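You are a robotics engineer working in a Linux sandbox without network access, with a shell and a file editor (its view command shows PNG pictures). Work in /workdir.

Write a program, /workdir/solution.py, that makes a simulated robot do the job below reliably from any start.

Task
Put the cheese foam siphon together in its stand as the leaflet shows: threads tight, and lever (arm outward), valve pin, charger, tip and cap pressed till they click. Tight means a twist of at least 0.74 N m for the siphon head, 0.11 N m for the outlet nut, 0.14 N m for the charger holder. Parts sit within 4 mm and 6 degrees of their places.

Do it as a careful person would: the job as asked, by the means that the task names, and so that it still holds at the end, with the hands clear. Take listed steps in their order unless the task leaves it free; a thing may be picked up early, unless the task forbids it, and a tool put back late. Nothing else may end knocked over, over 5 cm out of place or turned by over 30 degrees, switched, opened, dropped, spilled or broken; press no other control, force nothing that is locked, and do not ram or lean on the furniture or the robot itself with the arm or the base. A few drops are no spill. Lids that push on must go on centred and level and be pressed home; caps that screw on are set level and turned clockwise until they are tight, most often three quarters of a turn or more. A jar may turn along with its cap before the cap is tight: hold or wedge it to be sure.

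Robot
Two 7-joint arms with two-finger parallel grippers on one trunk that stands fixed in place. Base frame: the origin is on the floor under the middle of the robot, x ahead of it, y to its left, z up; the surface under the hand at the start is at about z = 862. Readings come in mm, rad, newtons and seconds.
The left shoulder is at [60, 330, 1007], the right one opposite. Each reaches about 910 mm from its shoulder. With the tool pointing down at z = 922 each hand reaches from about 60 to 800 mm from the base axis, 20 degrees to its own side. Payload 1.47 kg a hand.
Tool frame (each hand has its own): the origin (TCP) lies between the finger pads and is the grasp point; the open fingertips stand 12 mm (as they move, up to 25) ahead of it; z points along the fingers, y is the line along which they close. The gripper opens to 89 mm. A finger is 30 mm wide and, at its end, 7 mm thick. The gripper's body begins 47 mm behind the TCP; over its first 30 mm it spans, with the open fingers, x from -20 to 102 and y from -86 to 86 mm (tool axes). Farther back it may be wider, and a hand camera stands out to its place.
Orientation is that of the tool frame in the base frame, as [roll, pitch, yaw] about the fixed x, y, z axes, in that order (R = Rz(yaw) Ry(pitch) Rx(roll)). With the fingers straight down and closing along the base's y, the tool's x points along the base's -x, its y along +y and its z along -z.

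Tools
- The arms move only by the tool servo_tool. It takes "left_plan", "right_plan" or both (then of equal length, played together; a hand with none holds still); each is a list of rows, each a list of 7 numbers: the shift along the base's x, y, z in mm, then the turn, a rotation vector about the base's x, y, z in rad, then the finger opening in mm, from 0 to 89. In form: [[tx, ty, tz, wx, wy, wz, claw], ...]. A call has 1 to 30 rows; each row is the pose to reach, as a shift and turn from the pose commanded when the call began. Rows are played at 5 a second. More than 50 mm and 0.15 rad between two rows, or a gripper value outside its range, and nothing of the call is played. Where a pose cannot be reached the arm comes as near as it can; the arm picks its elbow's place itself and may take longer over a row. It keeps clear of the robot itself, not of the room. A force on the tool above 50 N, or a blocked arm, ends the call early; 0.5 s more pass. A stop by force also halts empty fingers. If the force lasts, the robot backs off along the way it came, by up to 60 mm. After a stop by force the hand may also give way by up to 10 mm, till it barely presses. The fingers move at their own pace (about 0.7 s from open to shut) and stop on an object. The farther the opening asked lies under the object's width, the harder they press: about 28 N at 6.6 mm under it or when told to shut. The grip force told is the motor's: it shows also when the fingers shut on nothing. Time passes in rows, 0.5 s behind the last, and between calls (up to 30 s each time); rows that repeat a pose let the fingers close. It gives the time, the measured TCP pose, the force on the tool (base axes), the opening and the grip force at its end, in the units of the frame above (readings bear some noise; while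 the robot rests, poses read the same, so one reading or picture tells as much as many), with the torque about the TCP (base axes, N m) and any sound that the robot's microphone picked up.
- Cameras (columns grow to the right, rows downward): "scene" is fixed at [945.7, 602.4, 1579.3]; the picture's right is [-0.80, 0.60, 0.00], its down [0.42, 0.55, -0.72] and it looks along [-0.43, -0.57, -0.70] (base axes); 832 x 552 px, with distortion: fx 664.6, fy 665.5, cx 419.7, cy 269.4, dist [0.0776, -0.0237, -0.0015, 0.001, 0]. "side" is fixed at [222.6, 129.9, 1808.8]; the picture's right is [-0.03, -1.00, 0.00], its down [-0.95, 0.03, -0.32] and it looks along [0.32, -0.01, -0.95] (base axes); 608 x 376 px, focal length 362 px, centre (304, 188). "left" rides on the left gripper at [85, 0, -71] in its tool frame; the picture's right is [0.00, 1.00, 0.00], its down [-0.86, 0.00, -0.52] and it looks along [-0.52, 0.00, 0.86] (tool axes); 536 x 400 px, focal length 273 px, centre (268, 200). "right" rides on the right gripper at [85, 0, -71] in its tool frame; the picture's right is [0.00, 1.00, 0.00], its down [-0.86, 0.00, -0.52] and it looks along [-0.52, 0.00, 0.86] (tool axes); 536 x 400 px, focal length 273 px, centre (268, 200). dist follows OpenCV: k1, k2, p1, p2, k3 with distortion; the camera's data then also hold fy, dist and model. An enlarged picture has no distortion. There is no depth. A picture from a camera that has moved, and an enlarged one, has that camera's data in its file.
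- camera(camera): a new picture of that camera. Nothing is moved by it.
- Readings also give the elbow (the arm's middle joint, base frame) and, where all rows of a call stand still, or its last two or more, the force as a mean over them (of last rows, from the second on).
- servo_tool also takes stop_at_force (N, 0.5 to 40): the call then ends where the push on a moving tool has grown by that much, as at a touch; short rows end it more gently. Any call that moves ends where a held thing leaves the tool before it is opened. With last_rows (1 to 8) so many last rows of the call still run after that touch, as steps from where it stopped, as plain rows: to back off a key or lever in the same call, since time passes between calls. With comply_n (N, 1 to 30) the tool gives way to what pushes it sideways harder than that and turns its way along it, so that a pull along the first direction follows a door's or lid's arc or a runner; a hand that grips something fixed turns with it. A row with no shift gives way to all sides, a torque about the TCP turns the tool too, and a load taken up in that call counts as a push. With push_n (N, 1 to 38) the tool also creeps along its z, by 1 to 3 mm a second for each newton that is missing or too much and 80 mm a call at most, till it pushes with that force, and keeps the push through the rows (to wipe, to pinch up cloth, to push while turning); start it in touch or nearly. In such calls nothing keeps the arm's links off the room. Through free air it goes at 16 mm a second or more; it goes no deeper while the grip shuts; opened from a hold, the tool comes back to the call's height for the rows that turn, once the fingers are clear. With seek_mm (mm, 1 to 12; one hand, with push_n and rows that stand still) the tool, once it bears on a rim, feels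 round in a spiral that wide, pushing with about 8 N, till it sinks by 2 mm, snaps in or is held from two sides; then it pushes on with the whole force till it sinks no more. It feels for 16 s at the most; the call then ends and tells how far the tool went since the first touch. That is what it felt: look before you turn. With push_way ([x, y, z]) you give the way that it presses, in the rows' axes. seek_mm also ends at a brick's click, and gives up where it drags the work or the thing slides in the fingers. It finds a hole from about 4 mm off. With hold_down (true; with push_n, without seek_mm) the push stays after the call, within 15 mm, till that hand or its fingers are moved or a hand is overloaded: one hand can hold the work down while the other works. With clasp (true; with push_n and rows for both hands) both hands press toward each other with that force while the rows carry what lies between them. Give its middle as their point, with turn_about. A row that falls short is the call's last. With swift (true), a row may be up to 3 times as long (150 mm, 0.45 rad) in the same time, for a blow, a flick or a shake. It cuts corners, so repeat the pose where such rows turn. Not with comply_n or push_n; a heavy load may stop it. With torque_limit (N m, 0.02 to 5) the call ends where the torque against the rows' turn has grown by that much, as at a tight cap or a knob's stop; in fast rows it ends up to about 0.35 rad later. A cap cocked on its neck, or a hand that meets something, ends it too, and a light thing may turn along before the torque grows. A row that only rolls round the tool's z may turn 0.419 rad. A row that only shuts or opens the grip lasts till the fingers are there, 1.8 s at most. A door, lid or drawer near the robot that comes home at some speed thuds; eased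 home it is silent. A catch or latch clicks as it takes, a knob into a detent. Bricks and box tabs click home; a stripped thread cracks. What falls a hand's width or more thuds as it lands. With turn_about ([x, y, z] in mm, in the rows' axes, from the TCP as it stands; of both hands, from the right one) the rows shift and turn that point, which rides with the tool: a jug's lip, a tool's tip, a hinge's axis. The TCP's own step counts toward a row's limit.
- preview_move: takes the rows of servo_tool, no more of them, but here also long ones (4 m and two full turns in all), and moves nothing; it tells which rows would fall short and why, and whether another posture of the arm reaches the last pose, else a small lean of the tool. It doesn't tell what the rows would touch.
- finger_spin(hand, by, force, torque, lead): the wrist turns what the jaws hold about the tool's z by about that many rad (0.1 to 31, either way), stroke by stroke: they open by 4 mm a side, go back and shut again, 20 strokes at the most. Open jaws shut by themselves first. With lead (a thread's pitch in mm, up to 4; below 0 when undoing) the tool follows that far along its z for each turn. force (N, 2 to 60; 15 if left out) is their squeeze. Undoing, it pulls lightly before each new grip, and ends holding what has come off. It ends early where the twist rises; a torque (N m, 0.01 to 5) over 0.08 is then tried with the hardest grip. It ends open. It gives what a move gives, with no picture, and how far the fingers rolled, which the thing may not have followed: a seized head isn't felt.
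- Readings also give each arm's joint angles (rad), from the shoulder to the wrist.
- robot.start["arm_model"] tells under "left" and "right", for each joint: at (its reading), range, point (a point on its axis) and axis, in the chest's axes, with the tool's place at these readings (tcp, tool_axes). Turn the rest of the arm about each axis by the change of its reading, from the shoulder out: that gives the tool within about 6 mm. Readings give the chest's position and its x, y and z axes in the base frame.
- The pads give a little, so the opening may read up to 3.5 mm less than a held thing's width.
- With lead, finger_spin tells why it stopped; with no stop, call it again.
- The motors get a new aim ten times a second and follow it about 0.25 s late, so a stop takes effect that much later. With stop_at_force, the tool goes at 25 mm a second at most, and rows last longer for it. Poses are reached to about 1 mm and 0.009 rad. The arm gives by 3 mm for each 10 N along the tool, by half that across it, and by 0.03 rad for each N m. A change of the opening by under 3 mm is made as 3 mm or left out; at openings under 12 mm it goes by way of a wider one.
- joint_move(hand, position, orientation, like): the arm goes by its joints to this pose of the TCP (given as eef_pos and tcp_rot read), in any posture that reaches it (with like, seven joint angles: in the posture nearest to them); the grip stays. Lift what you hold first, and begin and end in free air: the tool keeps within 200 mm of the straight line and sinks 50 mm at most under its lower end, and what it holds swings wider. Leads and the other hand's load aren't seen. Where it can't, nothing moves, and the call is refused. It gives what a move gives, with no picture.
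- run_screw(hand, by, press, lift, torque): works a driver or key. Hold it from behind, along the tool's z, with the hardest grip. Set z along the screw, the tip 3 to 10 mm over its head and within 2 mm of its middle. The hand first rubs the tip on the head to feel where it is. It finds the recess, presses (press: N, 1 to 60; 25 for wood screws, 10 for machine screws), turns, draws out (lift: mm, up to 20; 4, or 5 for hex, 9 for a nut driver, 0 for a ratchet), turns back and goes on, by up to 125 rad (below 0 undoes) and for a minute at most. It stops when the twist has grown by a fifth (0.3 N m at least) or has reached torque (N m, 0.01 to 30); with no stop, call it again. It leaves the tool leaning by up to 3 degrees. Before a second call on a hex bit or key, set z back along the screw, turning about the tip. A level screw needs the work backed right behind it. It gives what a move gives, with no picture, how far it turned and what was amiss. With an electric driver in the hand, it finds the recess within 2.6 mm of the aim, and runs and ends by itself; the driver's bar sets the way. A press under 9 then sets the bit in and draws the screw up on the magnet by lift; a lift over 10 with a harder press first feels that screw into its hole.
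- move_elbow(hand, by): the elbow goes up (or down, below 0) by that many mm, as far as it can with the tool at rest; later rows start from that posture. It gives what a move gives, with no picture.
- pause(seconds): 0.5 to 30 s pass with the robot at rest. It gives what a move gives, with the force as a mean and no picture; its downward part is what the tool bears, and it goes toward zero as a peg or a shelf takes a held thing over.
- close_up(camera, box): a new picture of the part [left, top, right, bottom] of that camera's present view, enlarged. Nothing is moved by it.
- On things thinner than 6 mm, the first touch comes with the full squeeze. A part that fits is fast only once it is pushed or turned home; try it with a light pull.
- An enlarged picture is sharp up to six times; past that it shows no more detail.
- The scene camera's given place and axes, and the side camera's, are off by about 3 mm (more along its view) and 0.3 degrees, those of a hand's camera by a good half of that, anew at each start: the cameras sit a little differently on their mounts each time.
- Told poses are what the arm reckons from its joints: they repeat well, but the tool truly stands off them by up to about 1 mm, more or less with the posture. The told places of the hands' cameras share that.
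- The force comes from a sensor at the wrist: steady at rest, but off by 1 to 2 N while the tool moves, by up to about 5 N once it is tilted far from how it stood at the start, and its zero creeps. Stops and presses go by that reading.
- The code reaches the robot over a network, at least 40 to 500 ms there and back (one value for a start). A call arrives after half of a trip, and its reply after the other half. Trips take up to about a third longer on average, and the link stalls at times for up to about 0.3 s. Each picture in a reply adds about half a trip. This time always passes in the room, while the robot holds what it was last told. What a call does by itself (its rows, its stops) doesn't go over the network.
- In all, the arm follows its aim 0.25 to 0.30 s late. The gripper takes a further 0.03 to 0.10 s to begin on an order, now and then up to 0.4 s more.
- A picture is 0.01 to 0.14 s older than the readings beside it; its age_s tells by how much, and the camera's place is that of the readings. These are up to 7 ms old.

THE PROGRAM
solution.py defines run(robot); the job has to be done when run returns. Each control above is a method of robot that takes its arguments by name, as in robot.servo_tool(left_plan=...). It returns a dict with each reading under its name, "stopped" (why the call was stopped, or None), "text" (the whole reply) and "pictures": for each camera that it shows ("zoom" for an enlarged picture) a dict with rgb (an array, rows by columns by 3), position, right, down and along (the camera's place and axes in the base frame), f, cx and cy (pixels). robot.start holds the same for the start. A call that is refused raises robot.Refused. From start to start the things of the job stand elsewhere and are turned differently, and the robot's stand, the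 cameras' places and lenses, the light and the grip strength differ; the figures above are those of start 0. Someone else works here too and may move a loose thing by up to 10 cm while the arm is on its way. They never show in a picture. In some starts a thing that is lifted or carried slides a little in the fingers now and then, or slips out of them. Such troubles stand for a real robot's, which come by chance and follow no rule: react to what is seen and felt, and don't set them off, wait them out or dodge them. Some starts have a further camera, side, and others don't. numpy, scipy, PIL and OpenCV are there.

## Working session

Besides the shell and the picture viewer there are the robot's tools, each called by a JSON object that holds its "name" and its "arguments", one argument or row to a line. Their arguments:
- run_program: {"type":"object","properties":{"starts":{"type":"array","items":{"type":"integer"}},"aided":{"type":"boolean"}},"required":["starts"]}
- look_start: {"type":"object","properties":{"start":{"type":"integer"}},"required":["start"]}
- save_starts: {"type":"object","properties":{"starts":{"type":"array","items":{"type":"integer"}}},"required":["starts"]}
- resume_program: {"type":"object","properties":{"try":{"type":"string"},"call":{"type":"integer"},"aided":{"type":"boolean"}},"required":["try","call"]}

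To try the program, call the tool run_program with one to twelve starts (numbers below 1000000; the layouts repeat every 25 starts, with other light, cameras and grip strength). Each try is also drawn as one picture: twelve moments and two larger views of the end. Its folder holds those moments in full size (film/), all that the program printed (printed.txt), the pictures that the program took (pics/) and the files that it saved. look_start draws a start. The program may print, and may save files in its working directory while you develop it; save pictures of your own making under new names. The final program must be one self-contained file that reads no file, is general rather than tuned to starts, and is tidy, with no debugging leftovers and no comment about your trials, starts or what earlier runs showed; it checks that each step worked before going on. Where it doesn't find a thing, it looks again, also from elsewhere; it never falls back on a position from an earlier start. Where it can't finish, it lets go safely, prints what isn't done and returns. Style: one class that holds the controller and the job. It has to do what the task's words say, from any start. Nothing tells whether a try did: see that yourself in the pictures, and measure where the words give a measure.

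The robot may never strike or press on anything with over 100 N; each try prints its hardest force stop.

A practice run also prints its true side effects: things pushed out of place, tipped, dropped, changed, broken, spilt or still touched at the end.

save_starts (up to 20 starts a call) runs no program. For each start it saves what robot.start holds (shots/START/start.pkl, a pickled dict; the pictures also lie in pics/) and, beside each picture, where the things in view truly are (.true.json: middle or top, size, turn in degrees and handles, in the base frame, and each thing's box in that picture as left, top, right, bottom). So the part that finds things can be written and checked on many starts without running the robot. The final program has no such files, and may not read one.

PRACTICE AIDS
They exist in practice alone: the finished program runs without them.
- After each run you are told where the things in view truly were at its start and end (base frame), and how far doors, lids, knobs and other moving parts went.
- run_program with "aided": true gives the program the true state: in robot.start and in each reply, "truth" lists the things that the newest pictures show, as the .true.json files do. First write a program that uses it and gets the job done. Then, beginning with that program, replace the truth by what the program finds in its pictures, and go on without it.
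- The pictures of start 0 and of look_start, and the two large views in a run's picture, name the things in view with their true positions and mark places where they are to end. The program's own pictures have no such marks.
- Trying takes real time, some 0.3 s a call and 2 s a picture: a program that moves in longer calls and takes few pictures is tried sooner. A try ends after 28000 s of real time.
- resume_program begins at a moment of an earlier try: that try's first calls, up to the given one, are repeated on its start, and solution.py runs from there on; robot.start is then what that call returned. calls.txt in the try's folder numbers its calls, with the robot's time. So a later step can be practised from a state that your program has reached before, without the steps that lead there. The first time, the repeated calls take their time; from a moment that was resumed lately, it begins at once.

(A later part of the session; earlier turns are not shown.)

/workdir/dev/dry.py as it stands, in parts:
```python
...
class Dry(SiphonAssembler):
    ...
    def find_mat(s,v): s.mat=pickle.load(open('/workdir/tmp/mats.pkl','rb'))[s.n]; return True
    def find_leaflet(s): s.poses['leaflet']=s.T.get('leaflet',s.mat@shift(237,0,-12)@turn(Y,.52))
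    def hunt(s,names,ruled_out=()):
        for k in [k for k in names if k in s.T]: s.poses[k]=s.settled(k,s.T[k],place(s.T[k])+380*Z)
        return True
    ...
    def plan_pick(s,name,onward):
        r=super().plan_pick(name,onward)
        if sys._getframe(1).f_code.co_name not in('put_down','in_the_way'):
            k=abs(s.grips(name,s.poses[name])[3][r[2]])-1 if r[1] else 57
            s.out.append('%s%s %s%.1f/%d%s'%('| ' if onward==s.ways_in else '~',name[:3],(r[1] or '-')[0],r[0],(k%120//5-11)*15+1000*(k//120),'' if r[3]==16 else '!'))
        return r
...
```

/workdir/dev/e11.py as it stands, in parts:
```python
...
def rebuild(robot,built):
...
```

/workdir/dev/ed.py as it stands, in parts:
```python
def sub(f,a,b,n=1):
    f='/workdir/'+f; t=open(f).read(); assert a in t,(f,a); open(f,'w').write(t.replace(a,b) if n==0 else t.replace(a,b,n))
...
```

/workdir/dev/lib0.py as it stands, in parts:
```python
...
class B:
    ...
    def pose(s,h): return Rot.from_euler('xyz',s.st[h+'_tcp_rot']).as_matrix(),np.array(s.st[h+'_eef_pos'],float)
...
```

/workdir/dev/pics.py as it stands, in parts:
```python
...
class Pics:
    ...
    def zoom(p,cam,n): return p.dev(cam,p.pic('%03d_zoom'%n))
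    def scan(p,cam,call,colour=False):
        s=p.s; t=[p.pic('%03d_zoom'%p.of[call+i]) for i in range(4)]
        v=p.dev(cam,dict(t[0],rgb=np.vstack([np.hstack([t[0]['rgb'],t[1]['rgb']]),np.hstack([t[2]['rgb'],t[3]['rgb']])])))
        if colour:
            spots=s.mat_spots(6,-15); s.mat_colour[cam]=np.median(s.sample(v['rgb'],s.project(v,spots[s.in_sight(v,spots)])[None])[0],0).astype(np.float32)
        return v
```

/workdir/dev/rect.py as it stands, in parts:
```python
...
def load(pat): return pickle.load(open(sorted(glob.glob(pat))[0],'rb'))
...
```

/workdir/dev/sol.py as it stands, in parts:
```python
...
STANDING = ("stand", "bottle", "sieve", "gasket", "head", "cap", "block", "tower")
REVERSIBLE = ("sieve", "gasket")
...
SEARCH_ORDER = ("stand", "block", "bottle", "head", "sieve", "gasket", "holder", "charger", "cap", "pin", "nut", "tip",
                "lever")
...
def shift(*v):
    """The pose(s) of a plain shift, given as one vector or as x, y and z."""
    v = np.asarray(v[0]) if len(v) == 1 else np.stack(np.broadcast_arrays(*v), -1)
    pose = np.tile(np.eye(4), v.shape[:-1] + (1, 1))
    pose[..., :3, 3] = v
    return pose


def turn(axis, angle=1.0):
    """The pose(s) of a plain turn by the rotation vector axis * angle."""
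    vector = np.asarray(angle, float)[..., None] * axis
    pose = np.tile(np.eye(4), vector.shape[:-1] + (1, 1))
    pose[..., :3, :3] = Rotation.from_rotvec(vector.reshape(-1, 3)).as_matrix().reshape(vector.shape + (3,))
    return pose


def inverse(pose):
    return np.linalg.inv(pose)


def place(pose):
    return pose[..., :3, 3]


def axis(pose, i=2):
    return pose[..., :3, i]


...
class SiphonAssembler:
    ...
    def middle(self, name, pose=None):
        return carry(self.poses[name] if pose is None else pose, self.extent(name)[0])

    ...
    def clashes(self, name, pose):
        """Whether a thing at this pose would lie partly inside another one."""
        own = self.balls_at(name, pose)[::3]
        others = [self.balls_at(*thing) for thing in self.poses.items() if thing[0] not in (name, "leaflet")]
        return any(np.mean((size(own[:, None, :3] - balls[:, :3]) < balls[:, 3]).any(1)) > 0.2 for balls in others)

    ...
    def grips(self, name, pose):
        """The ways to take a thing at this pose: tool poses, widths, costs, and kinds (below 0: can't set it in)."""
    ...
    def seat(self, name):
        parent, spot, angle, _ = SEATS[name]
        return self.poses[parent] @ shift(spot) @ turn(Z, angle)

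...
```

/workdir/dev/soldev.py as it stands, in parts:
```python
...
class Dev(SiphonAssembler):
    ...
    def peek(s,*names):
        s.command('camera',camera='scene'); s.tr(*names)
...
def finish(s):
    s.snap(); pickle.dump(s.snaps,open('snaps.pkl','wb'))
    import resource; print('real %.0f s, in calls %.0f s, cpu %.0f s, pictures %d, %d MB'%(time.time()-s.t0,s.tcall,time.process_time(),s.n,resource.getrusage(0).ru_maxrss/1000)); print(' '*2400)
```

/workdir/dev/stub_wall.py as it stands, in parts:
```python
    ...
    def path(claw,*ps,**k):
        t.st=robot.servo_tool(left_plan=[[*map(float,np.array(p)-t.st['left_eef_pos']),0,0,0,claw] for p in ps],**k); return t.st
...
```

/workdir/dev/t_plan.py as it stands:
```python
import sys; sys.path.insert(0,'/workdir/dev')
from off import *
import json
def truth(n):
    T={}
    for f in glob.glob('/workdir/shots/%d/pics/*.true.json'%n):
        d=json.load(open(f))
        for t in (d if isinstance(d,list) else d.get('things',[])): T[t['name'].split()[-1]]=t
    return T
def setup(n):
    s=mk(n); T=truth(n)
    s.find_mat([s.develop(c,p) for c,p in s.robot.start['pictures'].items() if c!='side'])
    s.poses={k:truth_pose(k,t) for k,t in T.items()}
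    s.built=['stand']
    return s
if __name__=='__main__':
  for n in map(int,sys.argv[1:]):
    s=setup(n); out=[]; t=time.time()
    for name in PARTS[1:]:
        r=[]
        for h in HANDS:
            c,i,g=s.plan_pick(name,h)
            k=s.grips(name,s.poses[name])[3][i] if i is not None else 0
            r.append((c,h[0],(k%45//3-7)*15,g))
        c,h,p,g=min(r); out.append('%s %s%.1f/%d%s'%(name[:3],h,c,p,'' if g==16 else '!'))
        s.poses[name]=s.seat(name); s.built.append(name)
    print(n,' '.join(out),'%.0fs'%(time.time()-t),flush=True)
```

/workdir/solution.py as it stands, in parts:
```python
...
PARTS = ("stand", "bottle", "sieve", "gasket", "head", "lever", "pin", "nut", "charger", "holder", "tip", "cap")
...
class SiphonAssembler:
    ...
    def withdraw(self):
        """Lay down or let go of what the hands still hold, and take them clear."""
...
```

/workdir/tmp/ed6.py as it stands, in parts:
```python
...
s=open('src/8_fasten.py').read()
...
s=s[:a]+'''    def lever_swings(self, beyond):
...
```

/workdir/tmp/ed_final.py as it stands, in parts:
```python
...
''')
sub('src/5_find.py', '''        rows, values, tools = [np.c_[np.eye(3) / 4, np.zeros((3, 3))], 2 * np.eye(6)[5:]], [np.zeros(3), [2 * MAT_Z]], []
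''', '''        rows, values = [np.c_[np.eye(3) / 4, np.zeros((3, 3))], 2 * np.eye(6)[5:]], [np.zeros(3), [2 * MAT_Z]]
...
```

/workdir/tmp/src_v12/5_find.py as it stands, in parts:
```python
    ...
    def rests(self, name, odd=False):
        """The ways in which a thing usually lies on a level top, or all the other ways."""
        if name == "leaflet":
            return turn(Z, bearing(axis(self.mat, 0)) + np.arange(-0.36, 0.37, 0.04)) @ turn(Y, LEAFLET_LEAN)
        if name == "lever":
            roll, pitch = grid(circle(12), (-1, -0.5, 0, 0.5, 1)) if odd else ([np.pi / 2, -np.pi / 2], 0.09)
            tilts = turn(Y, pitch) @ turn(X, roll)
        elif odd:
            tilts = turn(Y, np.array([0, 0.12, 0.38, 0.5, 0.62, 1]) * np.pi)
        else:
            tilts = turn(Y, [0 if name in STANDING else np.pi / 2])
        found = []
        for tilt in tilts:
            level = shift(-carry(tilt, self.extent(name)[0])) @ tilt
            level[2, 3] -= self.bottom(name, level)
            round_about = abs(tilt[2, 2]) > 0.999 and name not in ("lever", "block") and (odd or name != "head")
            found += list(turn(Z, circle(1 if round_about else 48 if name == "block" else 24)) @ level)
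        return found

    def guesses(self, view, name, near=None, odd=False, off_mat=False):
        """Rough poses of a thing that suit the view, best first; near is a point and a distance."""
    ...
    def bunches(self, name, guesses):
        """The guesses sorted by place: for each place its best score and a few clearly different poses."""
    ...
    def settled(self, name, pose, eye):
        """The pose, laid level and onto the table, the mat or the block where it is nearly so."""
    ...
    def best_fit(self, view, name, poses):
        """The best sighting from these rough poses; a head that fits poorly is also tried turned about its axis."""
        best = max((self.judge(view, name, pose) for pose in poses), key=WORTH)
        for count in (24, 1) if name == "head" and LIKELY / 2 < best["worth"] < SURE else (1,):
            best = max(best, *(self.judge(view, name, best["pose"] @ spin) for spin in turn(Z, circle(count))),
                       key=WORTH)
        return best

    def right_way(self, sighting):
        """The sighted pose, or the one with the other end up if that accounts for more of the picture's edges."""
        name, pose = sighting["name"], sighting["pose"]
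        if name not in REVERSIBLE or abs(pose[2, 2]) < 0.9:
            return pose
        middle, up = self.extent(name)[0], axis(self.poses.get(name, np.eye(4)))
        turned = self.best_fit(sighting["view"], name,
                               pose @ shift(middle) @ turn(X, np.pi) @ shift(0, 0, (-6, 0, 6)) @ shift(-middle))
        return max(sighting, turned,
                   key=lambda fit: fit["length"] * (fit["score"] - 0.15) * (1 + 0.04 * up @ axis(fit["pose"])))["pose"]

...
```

```bash
cd /workdir; P=runs/089_start317/pics; python3 dev/mont.py tmp/m.jpg 4 380 $P/338_zoom.png $P/347_zoom.png $P/360_zoom.png $P/369_zoom.png $P/371_zoom.png $P/383_zoom.png $P/392_zoom.png runs/089_start313/pics/564_zoom.png runs/089_start313/pics/574_zoom.png; cat src/7_set.py
```

```text
    # ------------------------------------------------------------------ setting parts in

    def adjust(self, sightings, priors):
        """The poses that suit all sightings at once, from priors (name: pose, spread); each view may be a bit off."""
        views = list({id(sighting["view"]) for sighting in sightings})
        count = 6 * len(priors) + 3 * len(views)
        normal, pull = np.eye(count), np.zeros(count)
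        for sighting in sightings:
            name, view, seen = sighting["name"], sighting["view"], sighting["pose"]
            pose, spread = priors[name]
            points, pivot = carry(seen, sighting["points"]), self.middle(name, seen)
            levers = self.levers(view, points, sighting["normals"], pivot)
            misses = (sighting["targets"] - dot(self.project(view, points), sighting["normals"])
                      + levers @ np.r_[pivot - self.middle(name, pose), twist(pose, seen)])
            rows = np.zeros((len(points), count))
            rows[:, 6 * list(priors).index(name) + np.arange(6)] = levers @ spread
            rows[:, 6 * len(priors) + 3 * views.index(id(view)) + np.arange(3)] = 0.8 * levers[:, :3]
            normal += rows.T * sighting["weights"] @ rows
            pull += rows.T * sighting["weights"] @ misses
        moves = np.linalg.solve(normal, pull)
        return {name: displaced(pose, self.extent(name)[0], spread @ moves[6 * i:6 * i + 6])
                for i, (name, (pose, spread)) in enumerate(priors.items())}

    def move_built(self, name, pose):
        """Note that this built part has the pose, and that the others have gone along."""
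        change = pose @ inverse(self.poses[name])
        for other in self.built:
            self.poses[other] = change @ self.poses[other]

    def fit_turn(self, views, turns):
        """Find by which of these turns the bosses, with what sits on them, suit the views; tells whether they show."""
        head = self.poses.pop("head")
        group = {"bosses": head, **{name: self.poses[name] for name in self.built[5:]}}
        spread = np.diag([1.5, 1.5, 0.5, 0.002, 0.002, 0.1])
        fits = [[self.sight(view, {name: spin @ pose for name, pose in group.items()}, spread) for view in views]
                for spin in head @ turn(Z, turns) @ inverse(head)]
        best = max(max(fits, key=lambda fit: sum(map(SCORE, fit))), key=SCORE)
        self.poses["head"] = head
        if best["score"] > 0.3:
            self.move_built("head", head @ turn(twist(head, best["pose"]) * Z))
        return best["score"] > 0.3

    def measure(self, name, pose, spread, views):
        """Fit the siphon and a part at about this pose to the views; returns the part's pose and how well both fit."""
        parent = SEATS[name][0]
        priors = {parent: (self.poses[parent], np.diag([2, 2, 1, 0.004, 0.004, 0.06 * (parent == "head")])),
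                  name: (pose, spread)}
        scores = []
        for share in (1.0, 0.35, 0.0):
            built = {other: self.poses[other] for other in (parent, *self.built[-5:]) if other != name}
            self.shown_at(name, pose)
            pairs = [[self.sight(view, group, np.diag([0.6] * 3 + [0] * 3) + share * priors[first][1])
                      for first, group in ((parent, built), (name, {name: pose}))] for view in views]
            scores = [[sighting["score"] for sighting in pair] for pair in pairs]
            poses = self.adjust([sighting for pair in pairs for sighting in pair if sighting["score"] > SHOWN], priors)
            self.move_built(parent, poses[parent])
            pose = poses[name]
        self.shown_at(name, pose)
        return pose, np.sort(scores, 0)[-2:].mean(0)

    def shown_at(self, name, pose):
        """Note the pose of a part, in a hand or not."""
        for hand, load in self.held.items():
            if load and load[0] == name:
                self.held[hand] = name, inverse(self.tool(hand)) @ pose
                return
        self.poses[name] = pose

    def observe(self, hand, name, point, radius, earlier):
        """A view of a part and its seat by this hand's camera, from another side than the earlier views; or None."""
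        scene = self.scene()
        azimuth, elevation = grid(circle(18), (0.3, 0.55, 0.8))
        sides = 2.5 * sum(np.cos(azimuth - bearing(place(view["pose"]) - point)) ** 4 for view in earlier) + 0 * azimuth
        for i, eye in enumerate(point + 190 * heading(azimuth, elevation)):
            for thing in (name, SEATS[name][0]):
                points = carry(scene[thing], self.sketch(thing, scene[thing], eye)[0])
                points = points[np.argsort(size(points - point))[:30]]
                others = {other: scene[other] for other in (name, *self.built) if other != thing}
                sides[i] += 3 * np.mean(self.hand_cut(points, eye, self.stance(OTHER[hand]))
                                        | self.hidden(points, eye, others))
            sides[i] += 0.7 * (self.mat_margin(point + (point - eye) * (point[2] - MAT_Z) / (eye[2] - point[2])) < 20)
        side, distance, roll, rise = grid(np.arange(len(sides)), (175, 235), circle(8), (0.05, 0.3))
        tools = self.aim(hand, point, azimuth[side], elevation[side], distance, roll, rise)
        self.set_jaws(hand, 89)
        if self.reach(hand, tools, sides[side] + distance / 100, room=14) is None:
            return None
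        return self.shoot(hand, point, radius)

    def gather(self, hand, name, point, radius, views, count):
        """Add so many views by this hand's camera to the views."""
        for _ in range(count):
            view = self.observe(hand, name, point, radius, views)
            views = views + [view] * (view is not None)
        return views

    def offset(self, name, pose):
        """The shift and the turn that would bring a part from this pose onto its seat."""
        seat = self.seat(name)
        rotation = twist(pose, seat) if name == "lever" else np.cross(axis(pose), Z)
        return place(seat) - place(pose), rotation

    def seated(self, name, pose):
        """A part's pose on its seat, turned about the upright as in this pose."""
        return shift(place(self.seat(name))) @ turn(Z, bearing(axis(pose, 0)))

    def steer(self, hand, off, **options):
        """Bring the held part in line with its seat, but for this shift."""
        name, within = self.held[hand]
        pose = self.tool(hand) @ within
        by, rotation = self.offset(name, pose)
        goal = displaced(pose, np.zeros(3), np.r_[by + off, rotation]) @ inverse(within)
        return self.slide(hand, goal, **options)

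    def height(self, hand):
        """How far the held part is above its seat."""
        name, within = self.held[hand]
        return -self.offset(name, self.tool(hand) @ within)[0][2]

    def slips(self, hand):
        """Poses that the held part may have: as it was taken, slid down, or (the lever) rolled about its arm."""
        name, within = self.held[hand]
        pose = self.tool(hand) @ within
        sinks = np.arange(0, np.clip(self.height(hand) - SEATS[name][3], 1, 0.6 * self.extent(name)[1]), 5)
        if name != "lever":
            return shift(0, 0, -sinks) @ pose
        sink, roll = grid(sinks[:2], sorted(0.12 * np.arange(-4, 5), key=abs))
        arm = shift(ARM_END) @ turn(Y, ARM_SLANT)
        return pose @ arm @ shift(0, 0, -sink) @ turn(Z, roll) @ inverse(arm)

    def measure_held(self, hand, views):
        """See how the held part sits in the fingers and over its seat; tells whether the siphon and the part show."""
        name, within = self.held[hand]
        axes = np.kron(np.eye(2), self.tool(hand)[:3, :3])
        spreads = [axes @ np.diag([2.5 * play, 1, 2.5 * play, 0.03, 0.1 * play, 0.03]) @ axes.T for play in (1, 3)]
        if SEATS[name][0] == "head" and views[1:]:
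            self.fit_turn(views[1:], 0.22 * np.arange(-2, 3))
        starts = self.slips(hand)
        doubts = 0.05 * (np.arange(len(starts)) > 0)
        scores = [np.mean([self.sight(view, {name: start}, spreads[0])["score"] for view in views]) for start in starts]
        before, fits = self.poses, []
        for spread, i in itertools.product(spreads, np.argsort(doubts - scores)[:3]):
            self.poses = dict(before)
            pose, fit = self.measure(name, starts[i], spread, views)
            fits.append({"worth": fit[1] - doubts[i] - 0.01 * len(fits), "fit": fit, "pose": pose, "poses": self.poses})
            if fit[1] > 0.45:
                break
        best = max(fits, key=WORTH)
        self.poses, shown = best["poses"], best["fit"] > (SHOWN, SHOWN + 0.1 * (name == "lever"))
        self.held[hand] = name, inverse(self.tool(hand)) @ best["pose"] if shown[1] else within
        return shown

    def line_up(self, hand):
        """Bring the held part just over its seat, and see to it that it is in line; tells whether it is."""
        name, within = self.held[hand]
        depth = SEATS[name][3]
        by, rotation = self.offset(name, self.scene()[name])
        if size(by[:2]) > 12 or size(rotation) > 0.15:
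            routes, options = self.ways_in(name, within)
            self.park(OTHER[hand])
            if name == "lever":
                routes, options["room"] = routes[:1], -2
            if self.reach(hand, routes, **options) is None:
                return False
        hover = 40 if name == "bottle" else 12
        if self.steer(hand, (depth + hover) * Z, pace=6, stop_at_force=5)["stopped"]:
            self.nudge(hand, 8 * Z)
        if not self.holds(hand):
            return False
        point, radius = place(self.seat(name)) + (depth + hover - 2) * Z, max(WIDTHS[name] / 2 + hover + 6, 34)
        views = self.gather(OTHER[hand], name, point, radius, [self.shoot(hand, point, radius)], 2)
        siphon_shows, part_shows = self.measure_held(hand, views)
        if not siphon_shows:
            self.nudge(hand, 30 * Z)
            self.park(hand)
            self.find_siphon()
        elif part_shows and size(self.offset(name, self.scene()[name])[1]) < 0.15:
            self.clear_way(hand)
            return not self.steer(hand, (depth + 3) * Z, pace=4, stop_at_force=5)["stopped"] and self.holds(hand)
        return False

    def clear_way(self, hand):
        """Take the other hand away if it is near to where this one goes down with its part and draws back."""
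        way = shift(0, 0, np.linspace(0, -self.height(hand), 4))[:, None] @ self.tool(hand) @ shift(0, 0, (0, -45))
        opening = WIDTHS[self.held[hand][0]] + 11
        if self.hand_clearance(np.concatenate(way), opening, self.obstacles(hand, self.poses)).min() < 8:
            self.park(OTHER[hand])

    def lower(self, hand):
        """Ease the held part into its seat, trying to each side if it meets the rim; tells whether it is in."""
        name = self.held[hand][0]
        end, inside = LEFT_AT.get(name, (0, min(SEATS[name][3] - 2.5, 10)))
        for aside in 1.3 * np.r_[[0 * Z], heading(2 * circle(5))]:
            self.steer(hand, aside + self.height(hand) * Z, pace=1, stop_at_force=5)
            self.nudge(hand, (end - self.height(hand)) * Z, pace=1.3, stop_at_force=7 if name in CLICKING[1:] else 4)
            if not self.holds(hand):
                break
            if self.height(hand) < inside:
                return True
            self.nudge(hand, 4 * Z)
        return False

    def find_siphon(self):
        """Look for the stand anew; what is built has gone along with it."""
        name = "tower" if "bottle" in self.built else "stand"
        built = {part: self.poses.pop(part) for part in self.built}
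        moved = shift(place(self.poses.pop(name) - built["stand"]) * (X + Y)) if self.hunt([name]) else np.eye(4)
        self.poses.update({part: moved @ pose for part, pose in built.items()})
        self.site = place(self.poses["stand"])

    def set_in(self, hand):
        """Set the held part into its seat and let it go; tells whether it is there, having fallen in or not."""
        name = self.held[hand][0]
        self.clicks = 0
        for _ in range(3):
            if self.line_up(hand) and self.lower(hand):
                if name in CLICKING[1:]:
                    self.nudge(hand, -(self.height(hand) + 4) * Z, pace=1, stop_at_force=25)
                self.let_go(hand, slip=self.seat(name)[:3, :3] @ OFF_THE_ARM * (name == "lever"))
                self.poses[name] = self.seated(name, self.poses[name])
                self.built.append(name)
                return True
            self.nudge(hand, 10 * Z)
            if not self.holds(hand):
                self.nudge(hand, 30 * Z)
                return self.fell_in(name)
        self.nudge(hand, SEATS[name][3] * Z)
        self.put_down(hand)
        return False

    def sits(self, name):
        """See from two sides whether a built part is in its place; one that is gone gives None and is forgotten."""
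        pose, (middle, reach) = self.poses[name], self.extent(name)
        hand = max(HANDS, key=lambda hand: size(place(self.tool(hand) - pose)))
        self.park(OTHER[hand])
        views = self.gather(hand, name, carry(pose, middle), max(reach + 12, 34), [], 2)
        spread = np.diag([1, 1, 3, 0.05, 0.05, 0.08])
        askew = {"lever": turn(Z, np.arange(-9, 10) * 0.14),
                 "gasket": [np.eye(4), *turn(Z, circle(8)) @ shift(3.4, 0, 4) @ turn(Y, -0.19)]}
        if name in askew:
            pose = max(pose @ askew[name],
                       key=lambda guess: sum(self.sight(view, {name: guess}, spread)["score"] for view in views))
        seen, fit = self.measure(name, pose, spread, views)
        by, rotation = self.offset(name, seen)
        if fit[1] < SHOWN or by[2] > 2.6:
            self.built.remove(name)
            del self.poses[name]
            return None
        self.poses[name] = self.seated(name, seen)
        return bool(size(by) < 3.5 and size(rotation) < 0.1)

    def fell_in(self, name):
        """See whether a part that is missing has fallen into its seat."""
        self.poses[name] = self.seat(name)
        self.built.append(name)
        return self.sits(name) is not None
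```

View /workdir/tmp/m.jpg

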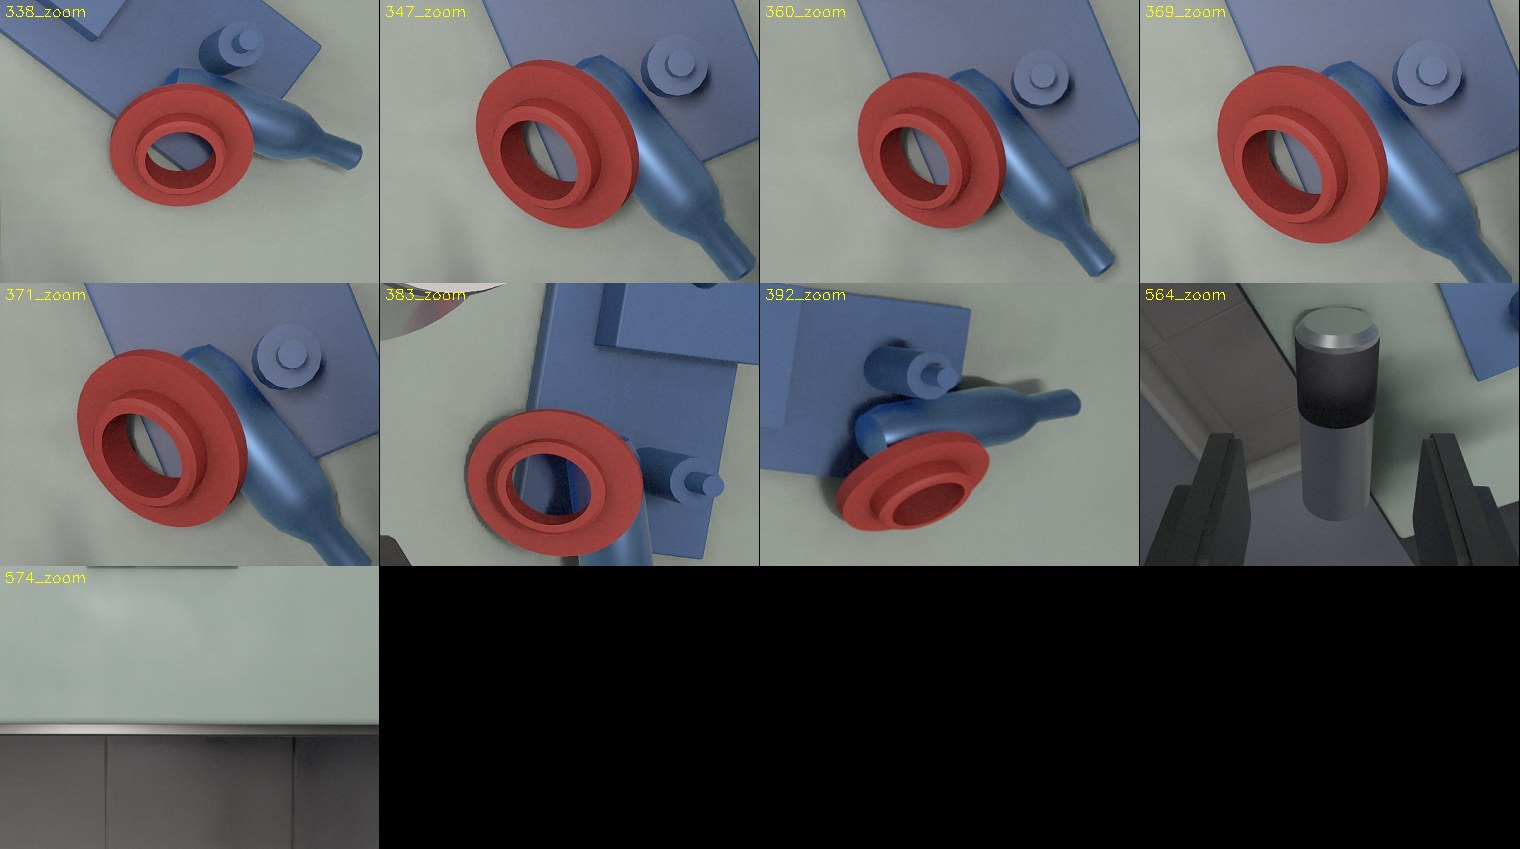

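```bash
cd /workdir; cat dev/t_297.py; cat dev/e11.py; cat src/4_fit.py | sed -n 1,174p
```

```text
from pics import *
np.set_printoptions(precision=2,suppress=True,linewidth=170)
p=Pics('083_start297'); s=p.s
p.scan('left',13,True); p.scan('right',19,True)
T=np.array([757,282,880.])
import glob
V=[load(f) for f in sorted(glob.glob('/workdir/runs/087_start297/v*_left_scan.pkl'))]
Zs=[load(f) for f in sorted(glob.glob('/workdir/runs/087_start297/v*_left_head.pkl'))]
cases=[(p.scan('left',196),p.zoom('left',242)),(p.scan('left',270),p.zoom('left',318))]
for v in V:
    zs=[z for z in Zs if size(place(z['pose']-v['pose']))<1 and abs(s.project(z,T)-(268,200)).max()<90]
    if zs: cases.append((v,zs[0]))
for v,z in cases:
 print('view',place(v['pose']))
 for odd,off in ((1,0),(1,1)):
  for k,(sc,ps) in enumerate(s.bunches('head',s.guesses(v,'head',odd=odd,off_mat=off))[:2]):
    m=s.middle('head',ps[0])
    if size((m-T)[:2])<20:
        t=time.time(); f=s.best_fit(z,'head',ps[:24])
        print('  ',odd,off,k,round(sc,2),m.round(),len(ps),'fit worth %.2f'%f['worth'],axis(f['pose']),'%.1fs'%(time.time()-t))
ARM={'left': {'at': [1.17251, -0.41207, -0.44855, 1.68546, -0.18064, 1.82719, -2.43072], 'range': [[-3.05433, 3.05433], [-2.02458, 2.05949], [-3.05433, 3.05433], [-0.05236, 3.15905], [-3.05433, 3.05433], [-1.65806, 3.10669], [-3.05433, 3.05433]], 'point': [[60.0, 330.0, 0.0], [60.0, 330.0, 0.0], [14.5, 438.2, 268.5], [52.3, 407.0, 287.4], [297.7, 214.0, 448.0], [297.7, 214.0, 448.0], [355.3, 164.4, 351.0]], 'axis': [[0.0, 0.0, -1.0], [0.9217, 0.3879, 0.0], [0.1553, -0.3691, -0.9163], [0.6765, 0.7157, -0.1736], [-0.7329, 0.6312, -0.2536], [0.6526, 0.7577, 0.0001], [0.0, -0.0001, 1.0]], 'slides': [False, False, False, False, False, False, False], 'tcp': [355.3, 164.4, 201.2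], 'tool_axes': [[-1.0, 0.0, 0.0], [0.0, 1.0, 0.0001], [0.0, 0.0001, -1.0]]}, 'right': {'at': [1.04493, -0.31433, -0.35186, 1.78547, -0.10594, 1.65195, -2.44259], 'range': [[-3.05433, 3.05433], [-2.02458, 2.05949], [-3.05433, 3.05433], [-0.05236, 3.15905], [-3.05433, 3.05433], [-1.65806, 3.10669], [-3.05433, 3.05433]], 'point': [[60.0, -330.0, 0.0], [60.0, -330.0, 0.0], [14.5, -408.4, 278.6], [53.7, -376.9, 293.9], [315.3, -167.3, 398.5], [315.3, -167.3, 398.5], [373.3, -118.2, 301.5]], 'axis': [[0.0, 0.0, 1.0], [-0.8649, 0.5019, 0.0], [-0.1552, -0.2675, 0.951], [-0.6475, 0.7546, 0.1066], [0.7621, 0.6424, 0.0811], [-0.6446, 0.7645, 0.0013], [-0.0008, 0.001, -1.0]], 'slides': [False, False, False, False, False, False, False], 'tcp': [373.2, -118.0, 151.7], 'tool_axes': [[-1.0, -0.0014, 0.0008], [-0.0014, 1.0, 0.001], [-0.0008, 0.001, -1.0]]}}

def rebuild(robot,built):
    st=dict(robot.start); st['arm_model']=ARM; rs={c:robot.camera(camera=c) for c in ('scene',*HANDS)}
    st.update(rs['right']); st['pictures']={c:r['pictures'][c] for c,r in rs.items()}
    class R:
        start=st; Refused=robot.Refused
        def __getattr__(s,k): return getattr(robot,k)
    s=Dev(R()); s.calls=robot_calls+3
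    for r in rs.values(): s.jot(r); print('truth',len(r.get('truth') or []),'start',len(robot.start.get('truth') or []))
    s.claw={h:s.opening(h) for h in HANDS}
    s.find_mat([s.develop(c,s.lenses[c]) for c in ('scene',*HANDS)])
    for n,t in s.truth.items():
        if n in (*PARTS,'block','leaflet'): s.poses[n]=truth_pose(n,t)
    s.tr(*s.truth)
    s.built=list(built); s.done=list(built); s.site=place(s.poses['stand'])
    for h in HANDS:
        s.park(OTHER[h]); s.overlook(h,carry(s.mat,np.array([0,165*np.sign(s.shoulder[h][1]),0]))); s.scan(h)
    for h in HANDS:
        s.park(OTHER[h]); s.calibrate(h)
    for n in built[1:]: s.poses[n]=s.seat(n)
    return s
robot_calls=185

def flipped(s,name,pose):
    m=s.extent(name)[0]; p=pose@shift(m)@turn(X,np.pi)@shift(-m); return p


def overturn(s,name):
    """hand the upright part over and lay it down upside down"""
    import sys; G=sys._getframe().f_globals
    s.locate(name); s.examine(name,s.poses[name]); true=s.poses[name]
    m=s.extent(name)[0]; s.poses[name]=flipped(s,name,true)
    _,hand,index,gap=s.plan_pick(name,s.ways_down)
    Dev.look_again=lambda *a: True; Dev.hunt,keep=(lambda *a: True),Dev.hunt
    if hand and s.pick(name,hand,index,gap):
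        s.peek(name); hand=s.turn_over(hand); s.peek(name); s.holds(hand) and s.put_down(hand)
    del Dev.look_again; Dev.hunt=keep
    if hand: s.park(hand)
    s.peek(name); s.poses.pop(name,None)
def run(robot):
    s=rebuild(robot,PARTS[:3])
    try:
        overturn(s,'gasket'); print('=========== overturned')
        s.done+=itertools.takewhile(s.install,('gasket',)); s.peek('gasket')
        s.withdraw(); print(s.done); s.peek(*PARTS)
    except Exception: traceback.print_exc(file=sys.stdout)
    finish(s)
    # ------------------------------------------------------------------ fitting shapes to pictures

    @staticmethod
    def pieces(name):
        return [(profile, shift(foot) @ turn(Y, lean))
                for profile, foot, lean in COMPOUNDS.get(name, [(name, (0, 0, 0), 0)])]

    def skin(self, name):
        """Samples all over a thing: (place, tangent, both sides' normals), length, crease or not, and colour."""
        if ("skin", name) in self.cache:
            return self.cache["skin", name]
        step = max(self.extent(name)[1] / 14, 1.0)
        facet = turn(Z, np.pi / FACETS)[:3, :3]
        samples = []
        for profile, local in self.pieces(name):
            corners = np.array([(r, 0, z) for r, z, _ in PROFILES[profile]], float)
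            colours = [colour for _, _, colour in PROFILES[profile][:-1]]
            sides = np.diff(corners, axis=0)
            normals = unit(np.cross(Y, sides))
            section = []
            for i, (corner, side, normal) in enumerate(zip(corners, sides, normals)):
                count = int(np.ceil(size(side) / step))
                section += [((corner + side * (k + 0.5) / count, unit(side), facet @ normal, normal @ facet),
                             size(side) / count, False, colours[i] or "") for k in range(count)]
                crease = dot(normals[i - 1], normal) < 0.85 or colours[i - 1] != colours[i]
                section.append(((corner, Y, normals[i - 1], normal), 2 * np.pi * corner[0] / FACETS, crease, ""))
            for spin in local @ turn(Z, circle(FACETS)):
                samples += [(np.dot(frame, spin[:3, :3].T) + np.outer((1, 0, 0, 0), place(spin)), *rest)
                            for frame, *rest in section if rest[0] > 0]
        for low, high, colour in BOXES.get(name, []):
            middle, half = np.add(high, low) / 2, np.subtract(high, low) / 2
            for (way, one, two), a, b in itertools.product(((X, Y, Z), (Y, Z, X), (Z, X, Y)), (1, -1), (1, -1)):
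                for along in np.arange(step / 4 - half @ way, half @ way, step / 2):
                    spot = middle + along * way + half * a * one
                    samples += [((spot + half * b * two, way, a * one, b * two), step / 2, True, ""),
                                ((spot + half * b * two * 0.6, way, a * one, a * one), step / 2, False, colour)]
        self.cache["skin", name] = [np.array(column) for column in zip(*samples)]
        return self.cache["skin", name]

    def extent(self, name):
        """A thing's middle, in its own frame, and how far it reaches from there."""
        if ("extent", name) not in self.cache:
            balls = self.balls(name)
            middle = ((balls[:, :3] - balls[:, 3:]).min(0) + (balls[:, :3] + balls[:, 3:]).max(0)) / 2
            middle = np.where(abs(middle) < 2, 0, middle)
            self.cache["extent", name] = middle, (size(balls[:, :3] - middle) + balls[:, 3]).max()
        return self.cache["extent", name]

    def hidden(self, points, eye, things):
        """Whether one of the things (name: pose) stands between each point and the eye."""
        covered = np.zeros(len(points), bool)
        for name, pose in things.items():
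            middle, reach = self.extent(name)
            behind = points + unit(points - eye) * reach
            if not self.balls_cut(behind, eye, np.array([(*carry(pose, middle), reach + 4)])).any():
                continue
            for low, high, _ in BOXES.get(name, []):
                covered |= boxes_cut(carry(inverse(pose), points), carry(inverse(pose), eye), np.array([(low, high)]))
            for profile, local in self.pieces(name):
                into = inverse(pose @ local)
                covered |= profile_cut(carry(into, points), carry(into, eye), PROFILES[profile])
        return covered

    def outline(self, name, pose, eye):
        """The thing's edges as seen from the eye, in its own frame: places, tangents, normals and weights."""
        frames, lengths, creases, _ = self.skin(name)
        eye = carry(inverse(pose), eye)
        facing = dot(frames[:, 2:], eye - frames[:, :1]) > 0
        rim = facing[:, 0] != facing[:, 1]
        chosen = np.flatnonzero(rim | (facing[:, 0] & creases))
        normals = unit(frames[:, 2] + frames[:, 3])
        chosen = chosen[~self.hidden(frames[chosen, 0] + 0.2 * normals[chosen], eye, {name: np.eye(4)})]
        return frames[chosen, 0], frames[chosen, 1], normals[chosen], (lengths * (0.4 + 0.6 * rim))[chosen]

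    @staticmethod
    def slopes(view):
        """Per pixel: how steeply the colour changes (1 is a faint edge), and the doubled direction of that."""
        if "slopes" not in view:
            shade = np.log(view["rgb"].astype(np.float32) + 15)
            light = shade.mean(2, keepdims=True)
            layers = np.dstack([cv2.GaussianBlur(light, (0, 0), 0.9), 2 * cv2.GaussianBlur(shade - light, (0, 0), 1.5)])
            across, down = (cv2.Sobel(layers, -1, *order, scale=1 / 8) for order in ((1, 0), (0, 1)))
            xx, yy, xy = dot(across, across), dot(down, down), dot(across, down)
            steep = np.sqrt(xx + yy) + 1e-6
            faint = 0.008 + 2 * np.median(steep)
            view["slopes"] = np.dstack([steep / faint, (xx - yy) / steep ** 2, 2 * xy / steep ** 2])
        return view["slopes"]

    def edges_near(self, view, pixels, normals, span):
        """The clearest edges along each normal: how many pixels off they lie, and how clear they are (0 to 1)."""
        steps = np.arange(-span, span + 1)
        slopes = self.sample(self.slopes(view), pixels[:, None] + steps[:, None] * normals[:, None])
        steep = slopes[..., 0]
        before, here, after = steep[:, :-2], steep[:, 1:-1], steep[:, 2:]
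        aligned = dot(slopes[:, 1:-1, 1:], heading(2 * bearing(normals))[:, None, :2])
        clarity = (here > before) * (here >= after) * here ** 2 / (here ** 2 + 1) * np.clip(2.5 * aligned - 1.3, 0, 1)
        offsets = steps[1:-1] + 0.5 * (before - after) / np.minimum(before + after - 2 * here, -1e-3)
        best = np.argsort(-clarity * (1 - 0.4 * abs(steps[1:-1]) / span), 1)[:, :6]
        return np.take_along_axis(offsets, best, 1), np.take_along_axis(clarity, best, 1)

    def levers(self, view, points, normals, pivot):
        """How many pixels the points go along their normals for a shift and for a turn about the pivot."""
        pull = np.stack([dot(self.project(view, points + 0.01 * way) - self.project(view, points), normals)
                         for way in (X, Y, Z)], -1) / 0.01
        return np.c_[pull, np.cross(points - pivot, pull)]

    def match(self, view, edges_at, pose, middle, spread):
        """Move a shape onto the view's edges, within the spread; returns a sighting or None."""
        total, sighting, start = np.zeros(6), None, pose
        for share, tries in ((1.0, 40), (0.3, 16), (0.0, 1)):
            own, tangents, weights = edges_at(pose)
            if len(own) < 15:
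                return None
            points, weights = carry(pose, own), weights / weights.sum()
            pixels = self.project(view, points)
            normals = unit(self.project(view, carry(pose, own + 0.01 * tangents)) - pixels)[:, ::-1] * (1, -1)
            levers = self.levers(view, points, normals, carry(pose, middle)) @ spread
            fine = max(0.2 * view["focal"] / size(points.mean(0) - place(view["pose"])), 1.0)
            play = share * np.sqrt(weights @ dot(levers, levers))
            offsets, clarity = self.edges_near(view, pixels, normals, int(min(2.5 * play + 4 * fine + 2, 110)))
            moves = share * np.random.default_rng(0).normal(size=(tries, 6)) * (np.arange(tries) > 0)[:, None]
            for width in np.geomspace(max(0.35 * play, 1.5 * fine), fine, 8):
                misses = offsets - (moves @ levers.T)[..., None]
                trust = clarity / (1 + (misses / width) ** 2) ** 2
                nearest = trust.argmax(-1)[..., None]
                trust, misses = (np.take_along_axis(a, nearest, -1)[..., 0] for a in (trust, misses))
                targets = dot(pixels, normals) + moves @ levers.T + misses
                weighted = levers.T * (30 * weights * trust / width ** 2)[:, None]
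                moves += np.linalg.solve(weighted @ levers + np.eye(6),
                                         weighted @ misses[..., None] - (total + moves)[..., None])[..., 0]
            best = np.argmax(trust @ weights - 0.004 * dot(total + moves, total + moves))
            total += moves[best]
            pose = displaced(start, middle, spread @ total)
            facing = weights * (heading(circle(16))[:, :2] @ normals.T) ** 2
            sighting = {"view": view, "pose": pose, "points": own, "normals": normals, "targets": targets[best],
                        "weights": 30 * weights * trust[best] / fine ** 2, "score": trust[best] @ weights,
                        "weakest": (facing @ trust[best] / facing.sum(1)).min()}
        return sighting

    def sight(self, view, group, spread):
        """Find a rigid group of things (name: pose) in the view; the sighting tells the pose of the first."""
        first, pose = next(iter(group.items()))
        within = {name: inverse(pose) @ own for name, own in group.items()}
        others = {name: own for name, own in self.scene().items() if name not in group}
        eye = place(view["pose"])
        lengths = []

        def edges_at(guess):
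            found, things = [], {name: guess @ local for name, local in within.items()}
            for name, local in within.items():
                points, tangents, normals, weights = self.outline(name, things[name], eye)
                outside = carry(things[name], points + 0.3 * normals)
                rest = {other: own for other, own in {**others, **things}.items() if other != name}
                seen = self.in_sight(view, outside) & ~self.hidden(outside, eye, rest)
                found.append((carry(local, points), tangents @ local[:3, :3].T, weights, seen))
            points, tangents, weights, seen = (np.concatenate(column) for column in zip(*found))
            lengths.append((weights[seen].sum(), weights.sum()))
            return points[seen], tangents[seen], weights[seen]

        sighting = self.match(view, edges_at, pose, self.extent(first)[0], spread)
        return dict(sighting or {"score": 0.0, "weakest": 0.0, "pose": pose}, name=first, length=lengths[-1][0],
                    shown=lengths[-1][0] / lengths[-1][1])

    def scene(self):
        """The poses of all things, those in the hands included."""
        carried = {load[0]: self.tool(hand) @ load[1] for hand, load in self.held.items() if load}
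        return {**self.poses, **carried}

    def middle(self, name, pose=None):
        return carry(self.poses[name] if pose is None else pose, self.extent(name)[0])

    def bottom(self, name, pose):
        return carry(pose, self.skin(name)[0][:, 0])[:, 2].min()
```

```bash
cd /workdir; python3 - <<'E'
import sys; sys.path.insert(0,'dev')
from ed import *
sub('src/5_find.py','''            tilts = turn(Y, np.array([0, 0.12, 0.38, 0.5, 0.62, 1]) * np.pi)
''','''            tilts = turn(Y, np.pi / 8 * np.array(range(9) if name in STANDING else (0, 1, 3, 4, 5, 8)))
''')
E
dev/mk; cat > dev/t_317.py <<'E'
from pics import *
from dry import truth
np.set_printoptions(precision=2,suppress=True,linewidth=170)
p=Pics('089_start317'); s=p.s
p.scan('left',290,True); p.scan('right',295,True)
T=np.array([491,-197,879.])
cases=[(p.scan('right',295),[p.zoom('right',338),p.zoom('right',347)]),(p.scan('right',316),[p.zoom('right',360),p.zoom('right',369)]),(p.scan('right',339),[p.zoom('right',383)]),(p.scan('left',348),[p.zoom('left',392)])]
best=None
for v,zs in cases:
  print('view',place(v['pose'])); t=time.time()
  B=s.bunches('gasket',s.guesses(v,'gasket',odd=True))[:3]; print(' %.1fs'%(time.time()-t))
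  for k,(sc,ps) in enumerate(B):
    m=s.middle('gasket',ps[0])
    for z in zs:
        t=time.time(); f=s.best_fit(z,'gasket',ps[:24])
        q=s.settled('gasket',f['pose'],place(z['pose']))
        print('  ',k,round(sc,2),m.round(),len(ps),'fit worth %.2f'%f['worth'],axis(f['pose']),s.middle('gasket',f['pose'])-T,s.middle('gasket',q)-T,'%.1fs'%(time.time()-t))
        if not best or f['worth']>best[0]: best=f['worth'],q
pickle.dump(best[1],open('/workdir/tmp/g317.pkl','wb'))
E
cd dev; python3 t_317.py
```

```text
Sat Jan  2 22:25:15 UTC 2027
view [ 464.1  -91.2 1241.2]
 1.1s
   0 0.8 [ 492. -201.  872.] 118 fit worth 0.90 [-0.6   0.23  0.77] [ 4.44 -3.19 -3.57] [ 4.47 -3.32 -4.08] 0.4s
   0 0.8 [ 492. -201.  872.] 118 fit worth 0.92 [-0.6   0.23  0.77] [ 3.9  -3.6  -4.55] [ 3.91 -3.6  -4.03] 0.4s
   1 0.37 [ 504. -205.  883.] 12 fit worth 0.36 [-0.79  0.22  0.58] [ 5.72 -3.01 -1.99] [ 5.57 -2.5  -0.08] 0.2s
   1 0.37 [ 504. -205.  883.] 12 fit worth 0.40 [-0.69  0.25 -0.69] [ 4.75 -3.8  -2.56] [ 4.78 -3.76  2.  ] 0.2s
   2 0.28 [ 492. -189.  884.] 3 fit worth 0.21 [ 0.25 -0.87 -0.44] [4.46 1.57 6.95] [4.66 0.92 4.43] 0.1s
   2 0.28 [ 492. -189.  884.] 3 fit worth 0.16 [-0.78 -0.48  0.39] [8.73 5.76 1.23] [8.72 5.73 2.28] 0.1s
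view [ 492.7 -208.6 1181.7]
 0.9s
   0 0.81 [ 492. -201.  876.] 153 fit worth 0.90 [-0.6   0.22  0.77] [ 4.19 -3.73 -4.75] [ 4.19 -3.75 -4.04] 0.4s
   0 0.81 [ 492. -201.  876.] 153 fit worth 0.94 [-0.6   0.23  0.77] [ 4.47 -3.53 -4.6 ] [ 4.48 -3.53 -4.03] 0.4s
   1 0.34 [ 500. -212.  883.] 5 fit worth 0.21 [-0.8   0.42 -0.43] [ 6.94 -6.8   6.37] [ 6.97 -6.78  4.48] 0.1s
   1 0.34 [ 500. -212.  883.] 5 fit worth 0.23 [-0.67  0.62  0.42] [ 4.94 -9.15  4.67] [ 4.86 -9.19  2.  ] 0.1s
view [ 355.8  -55.3 1182.3]
 1.1s
   0 0.93 [ 494. -203.  876.] 147 fit worth 0.84 [-0.13  0.54  0.83] [ 2.54 -4.18 -3.35] [ 3.4  -5.1  -5.64] 0.4s
   1 0.35 [ 508. -197.  881.] 9 fit worth 0.23 [-0.87 -0.3   0.4 ] [ 8.64  3.83 -0.21] [7.67 4.76 2.21] 0.1s
   2 0.33 [ 481. -193.  883.] 6 fit worth 0.22 [ 0.02 -0.91 -0.42] [-2.92 -0.88  4.54] [-2.92 -0.88  4.54] 0.1s
view [ 662.2  -38.  1181.7]
 0.7s
   0 0.72 [ 494. -195.  881.] 147 fit worth 0.61 [-0.6   0.22  0.77] [ 4.99 -1.74 -5.88] [ 5.82 -0.94 -4.05] 0.3s
   1 0.26 [ 494. -203.  867.] 12 fit worth 0.22 [-0.08  0.33  0.94] [ 9.41 -2.65 -8.88] [ 9.86 -2.21 -7.86] 0.2s
   2 0.26 [ 508. -189.  876.] 13 fit worth 0.20 [-0.29 -0.15  0.95] [13.61  3.74 -6.74] [13.05  3.18 -8.06] 0.2s
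```

```bash
cd /workdir; python3 - <<'E'
import sys; sys.path.insert(0,'dev')
from ed import *
sub('src/5_find.py','''        if name not in REVERSIBLE or abs(pose[2, 2]) < 0.9:
''','''        if name not in REVERSIBLE:
''')
sub('dev/t_317.py',"q=s.settled('gasket',f['pose'],place(z['pose']))","q=s.settled('gasket',s.right_way(f),place(z['pose']))")
sub('dev/t_317.py',"axis(f['pose']),s.middle('gasket',f['pose'])-T,","axis(f['pose']),axis(q),")
sub('dev/t_317.py',"odd=True))[:3]","odd=True))[:1]")
E
dev/mk; cd dev; python3 t_317.py
```

```text
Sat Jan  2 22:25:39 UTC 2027
view [ 464.1  -91.2 1241.2]
 1.0s
   0 0.8 [ 492. -201.  872.] 118 fit worth 0.90 [-0.6   0.23  0.77] [ 0.6  -0.23 -0.77] [ 0.84 -1.95  0.57] 0.4s
   0 0.8 [ 492. -201.  872.] 118 fit worth 0.92 [-0.6   0.23  0.77] [ 0.6  -0.23 -0.77] [ 0.31 -2.25  0.55] 0.4s
view [ 492.7 -208.6 1181.7]
 0.8s
   0 0.81 [ 492. -201.  876.] 161 fit worth 0.90 [-0.6   0.22  0.77] [ 0.6  -0.22 -0.77] [ 0.58 -2.41  0.55] 0.5s
   0 0.81 [ 492. -201.  876.] 161 fit worth 0.94 [-0.6   0.23  0.77] [ 0.6  -0.22 -0.77] [ 0.89 -2.19  0.55] 0.5s
view [ 355.8  -55.3 1182.3]
 1.1s
   0 0.93 [ 494. -203.  876.] 147 fit worth 0.84 [-0.13  0.54  0.83] [-0.13  0.54  0.83] [ 3.4  -5.1  -5.64] 0.4s
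view [ 662.2  -38.  1181.7]
 0.8s
   0 0.72 [ 494. -195.  881.] 147 fit worth 0.61 [-0.6   0.22  0.77] [ 0.61 -0.22 -0.76] [2.31 0.5  0.66] 0.4s
```

```bash
cd /workdir; cat > dev/t_317b.py <<'E'
from dry import *
s=Dry(17); s.find_mat(None); s.find_leaflet(); s.hunt(SEARCH_ORDER)
s.poses['stand']=shift(442,-80,862); s.site=place(s.poses['stand']); s.built=['stand','bottle','sieve']
for n in s.built[1:]: s.poses[n]=s.seat(n)
for n,c in (('holder',(504,146)),('tip',(392,29)),('cap',(348,-14))): s.poses[n]=shift(*(c-s.middle(n)[:2]),0)@s.poses[n]
s.poses['gasket']=pickle.load(open('/workdir/tmp/g317.pkl','rb'))
print(s.middle('charger'),axis(s.poses['charger']),s.clashes('gasket',s.poses['gasket']))
print(s.plan_pick('gasket',s.ways_in)); r=s.plan_pick('gasket',s.ways_down); print(r)
if r[1]:
    t,w,c,k=s.grips('gasket',s.poses['gasket']); print(axis(t[r[2]]),w[r[2]],k[r[2]],(inverse(t[r[2]])@s.poses['gasket'])[2,2])
E
cd dev; time python3 t_317b.py
```

```text
[ 501.9  -223.35  874.9 ] [-0.93  0.36  0.  ] False
(inf, None, None, None)
(np.float64(10.238973006030506), 'right', np.int64(16826), 7)
[ 0.78 -0.11 -0.61] 43.0 -234 0.9659258262890682
real	0m10.571s
user	0m10.125s
sys	0m0.576s
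```

```bash
cd /workdir; python3 - <<'E'
t=open('dev/e11.py').read()
t=t[:t.index('robot_calls=185')]+'''robot_calls=289
def run(robot):
    s=rebuild(robot,PARTS[:3])
    try:
        s.poses.pop('gasket',None)
        if 'block' not in s.poses: s.hunt(['block'])
        if 'leaflet' not in s.poses: s.find_leaflet()
        s.done+=itertools.takewhile(s.install,('gasket',)); s.peek('gasket')
        s.withdraw(); print(s.done); s.peek(*PARTS)
    except Exception: traceback.print_exc(file=sys.stdout)
    finish(s)
'''
open('dev/e15.py','w').write(t)
E
dev/mk e15
```

```text
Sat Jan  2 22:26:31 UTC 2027
```

{"name": "resume_program", "arguments": {
  "try": "089_start317",
  "call": 289,
  "aided": true
}}

```text
start 317: the program ran to its end; ended at 1079 s after 371 calls; force stops 0; side effects: none; picture: runs/090_start317/film.png
truly, at the start (base frame, mm): siphon stand middle [671.0, 95.0, 881.0], turned -130.0 degrees; siphon bottle middle [833.0, 158.0, 934.0], turned 92.0 degrees; neck sieve middle [460.0, 56.0, 871.0], turned 106.0 degrees; head gasket middle [655.0, 297.0, 867.0], turned 99.0 degrees; siphon head middle [770.0, 264.0, 884.0], turned -43.0 degrees; siphon lever middle [816.0, 58.0, 868.0], turned -50.0 degrees; brass valve pin middle [314.0, -59.0, 866.0], turned -18.0 degrees; outlet nut middle [595.0, 220.0, 873.0], turned -60.0 degrees; gas charger middle [501.0, -223.0, 876.0], turned -21.0 degrees; charger holder middle [427.0, -80.0, 875.0], turned -34.0 degrees; foam tip middle [569.0, 58.0, 871.0], turned 55.0 degrees; tip cap middle [634.0, -8.0, 871.0], turned -83.0 degrees; small drying block middle [554.0, -161.0, 878.0], turned -127.0 degrees
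truly, at the end (base frame, mm): siphon stand middle [442.0, -80.0, 881.0], turned -137.0 degrees; siphon bottle middle [441.0, -79.0, 942.0], turned -73.0 degrees; neck sieve middle [441.0, -79.0, 1010.0], turned 90.0 degrees; head gasket middle [441.0, -79.0, 1018.0], turned -139.0 degrees; siphon head middle [770.0, 264.0, 884.0], turned -43.0 degrees; siphon lever middle [816.0, 58.0, 868.0], turned -50.0 degrees; brass valve pin middle [314.0, -59.0, 866.0], turned -18.0 degrees; outlet nut middle [595.0, 220.0, 873.0], turned -60.0 degrees; gas charger middle [510.0, 67.0, 871.0], turned -1.0 degrees; charger holder middle [504.0, 146.0, 875.0], turned -151.0 degrees; foam tip middle [392.0, 29.0, 872.0], turned -30.0 degrees; tip cap middle [348.0, -14.0, 871.0], turned -51.0 degrees
 871.0] yaw -51.0 tilt 0 [862.0, 880.0]
real 652 s, in calls 493 s, cpu 159 s, pictures 86, 332 MB
```

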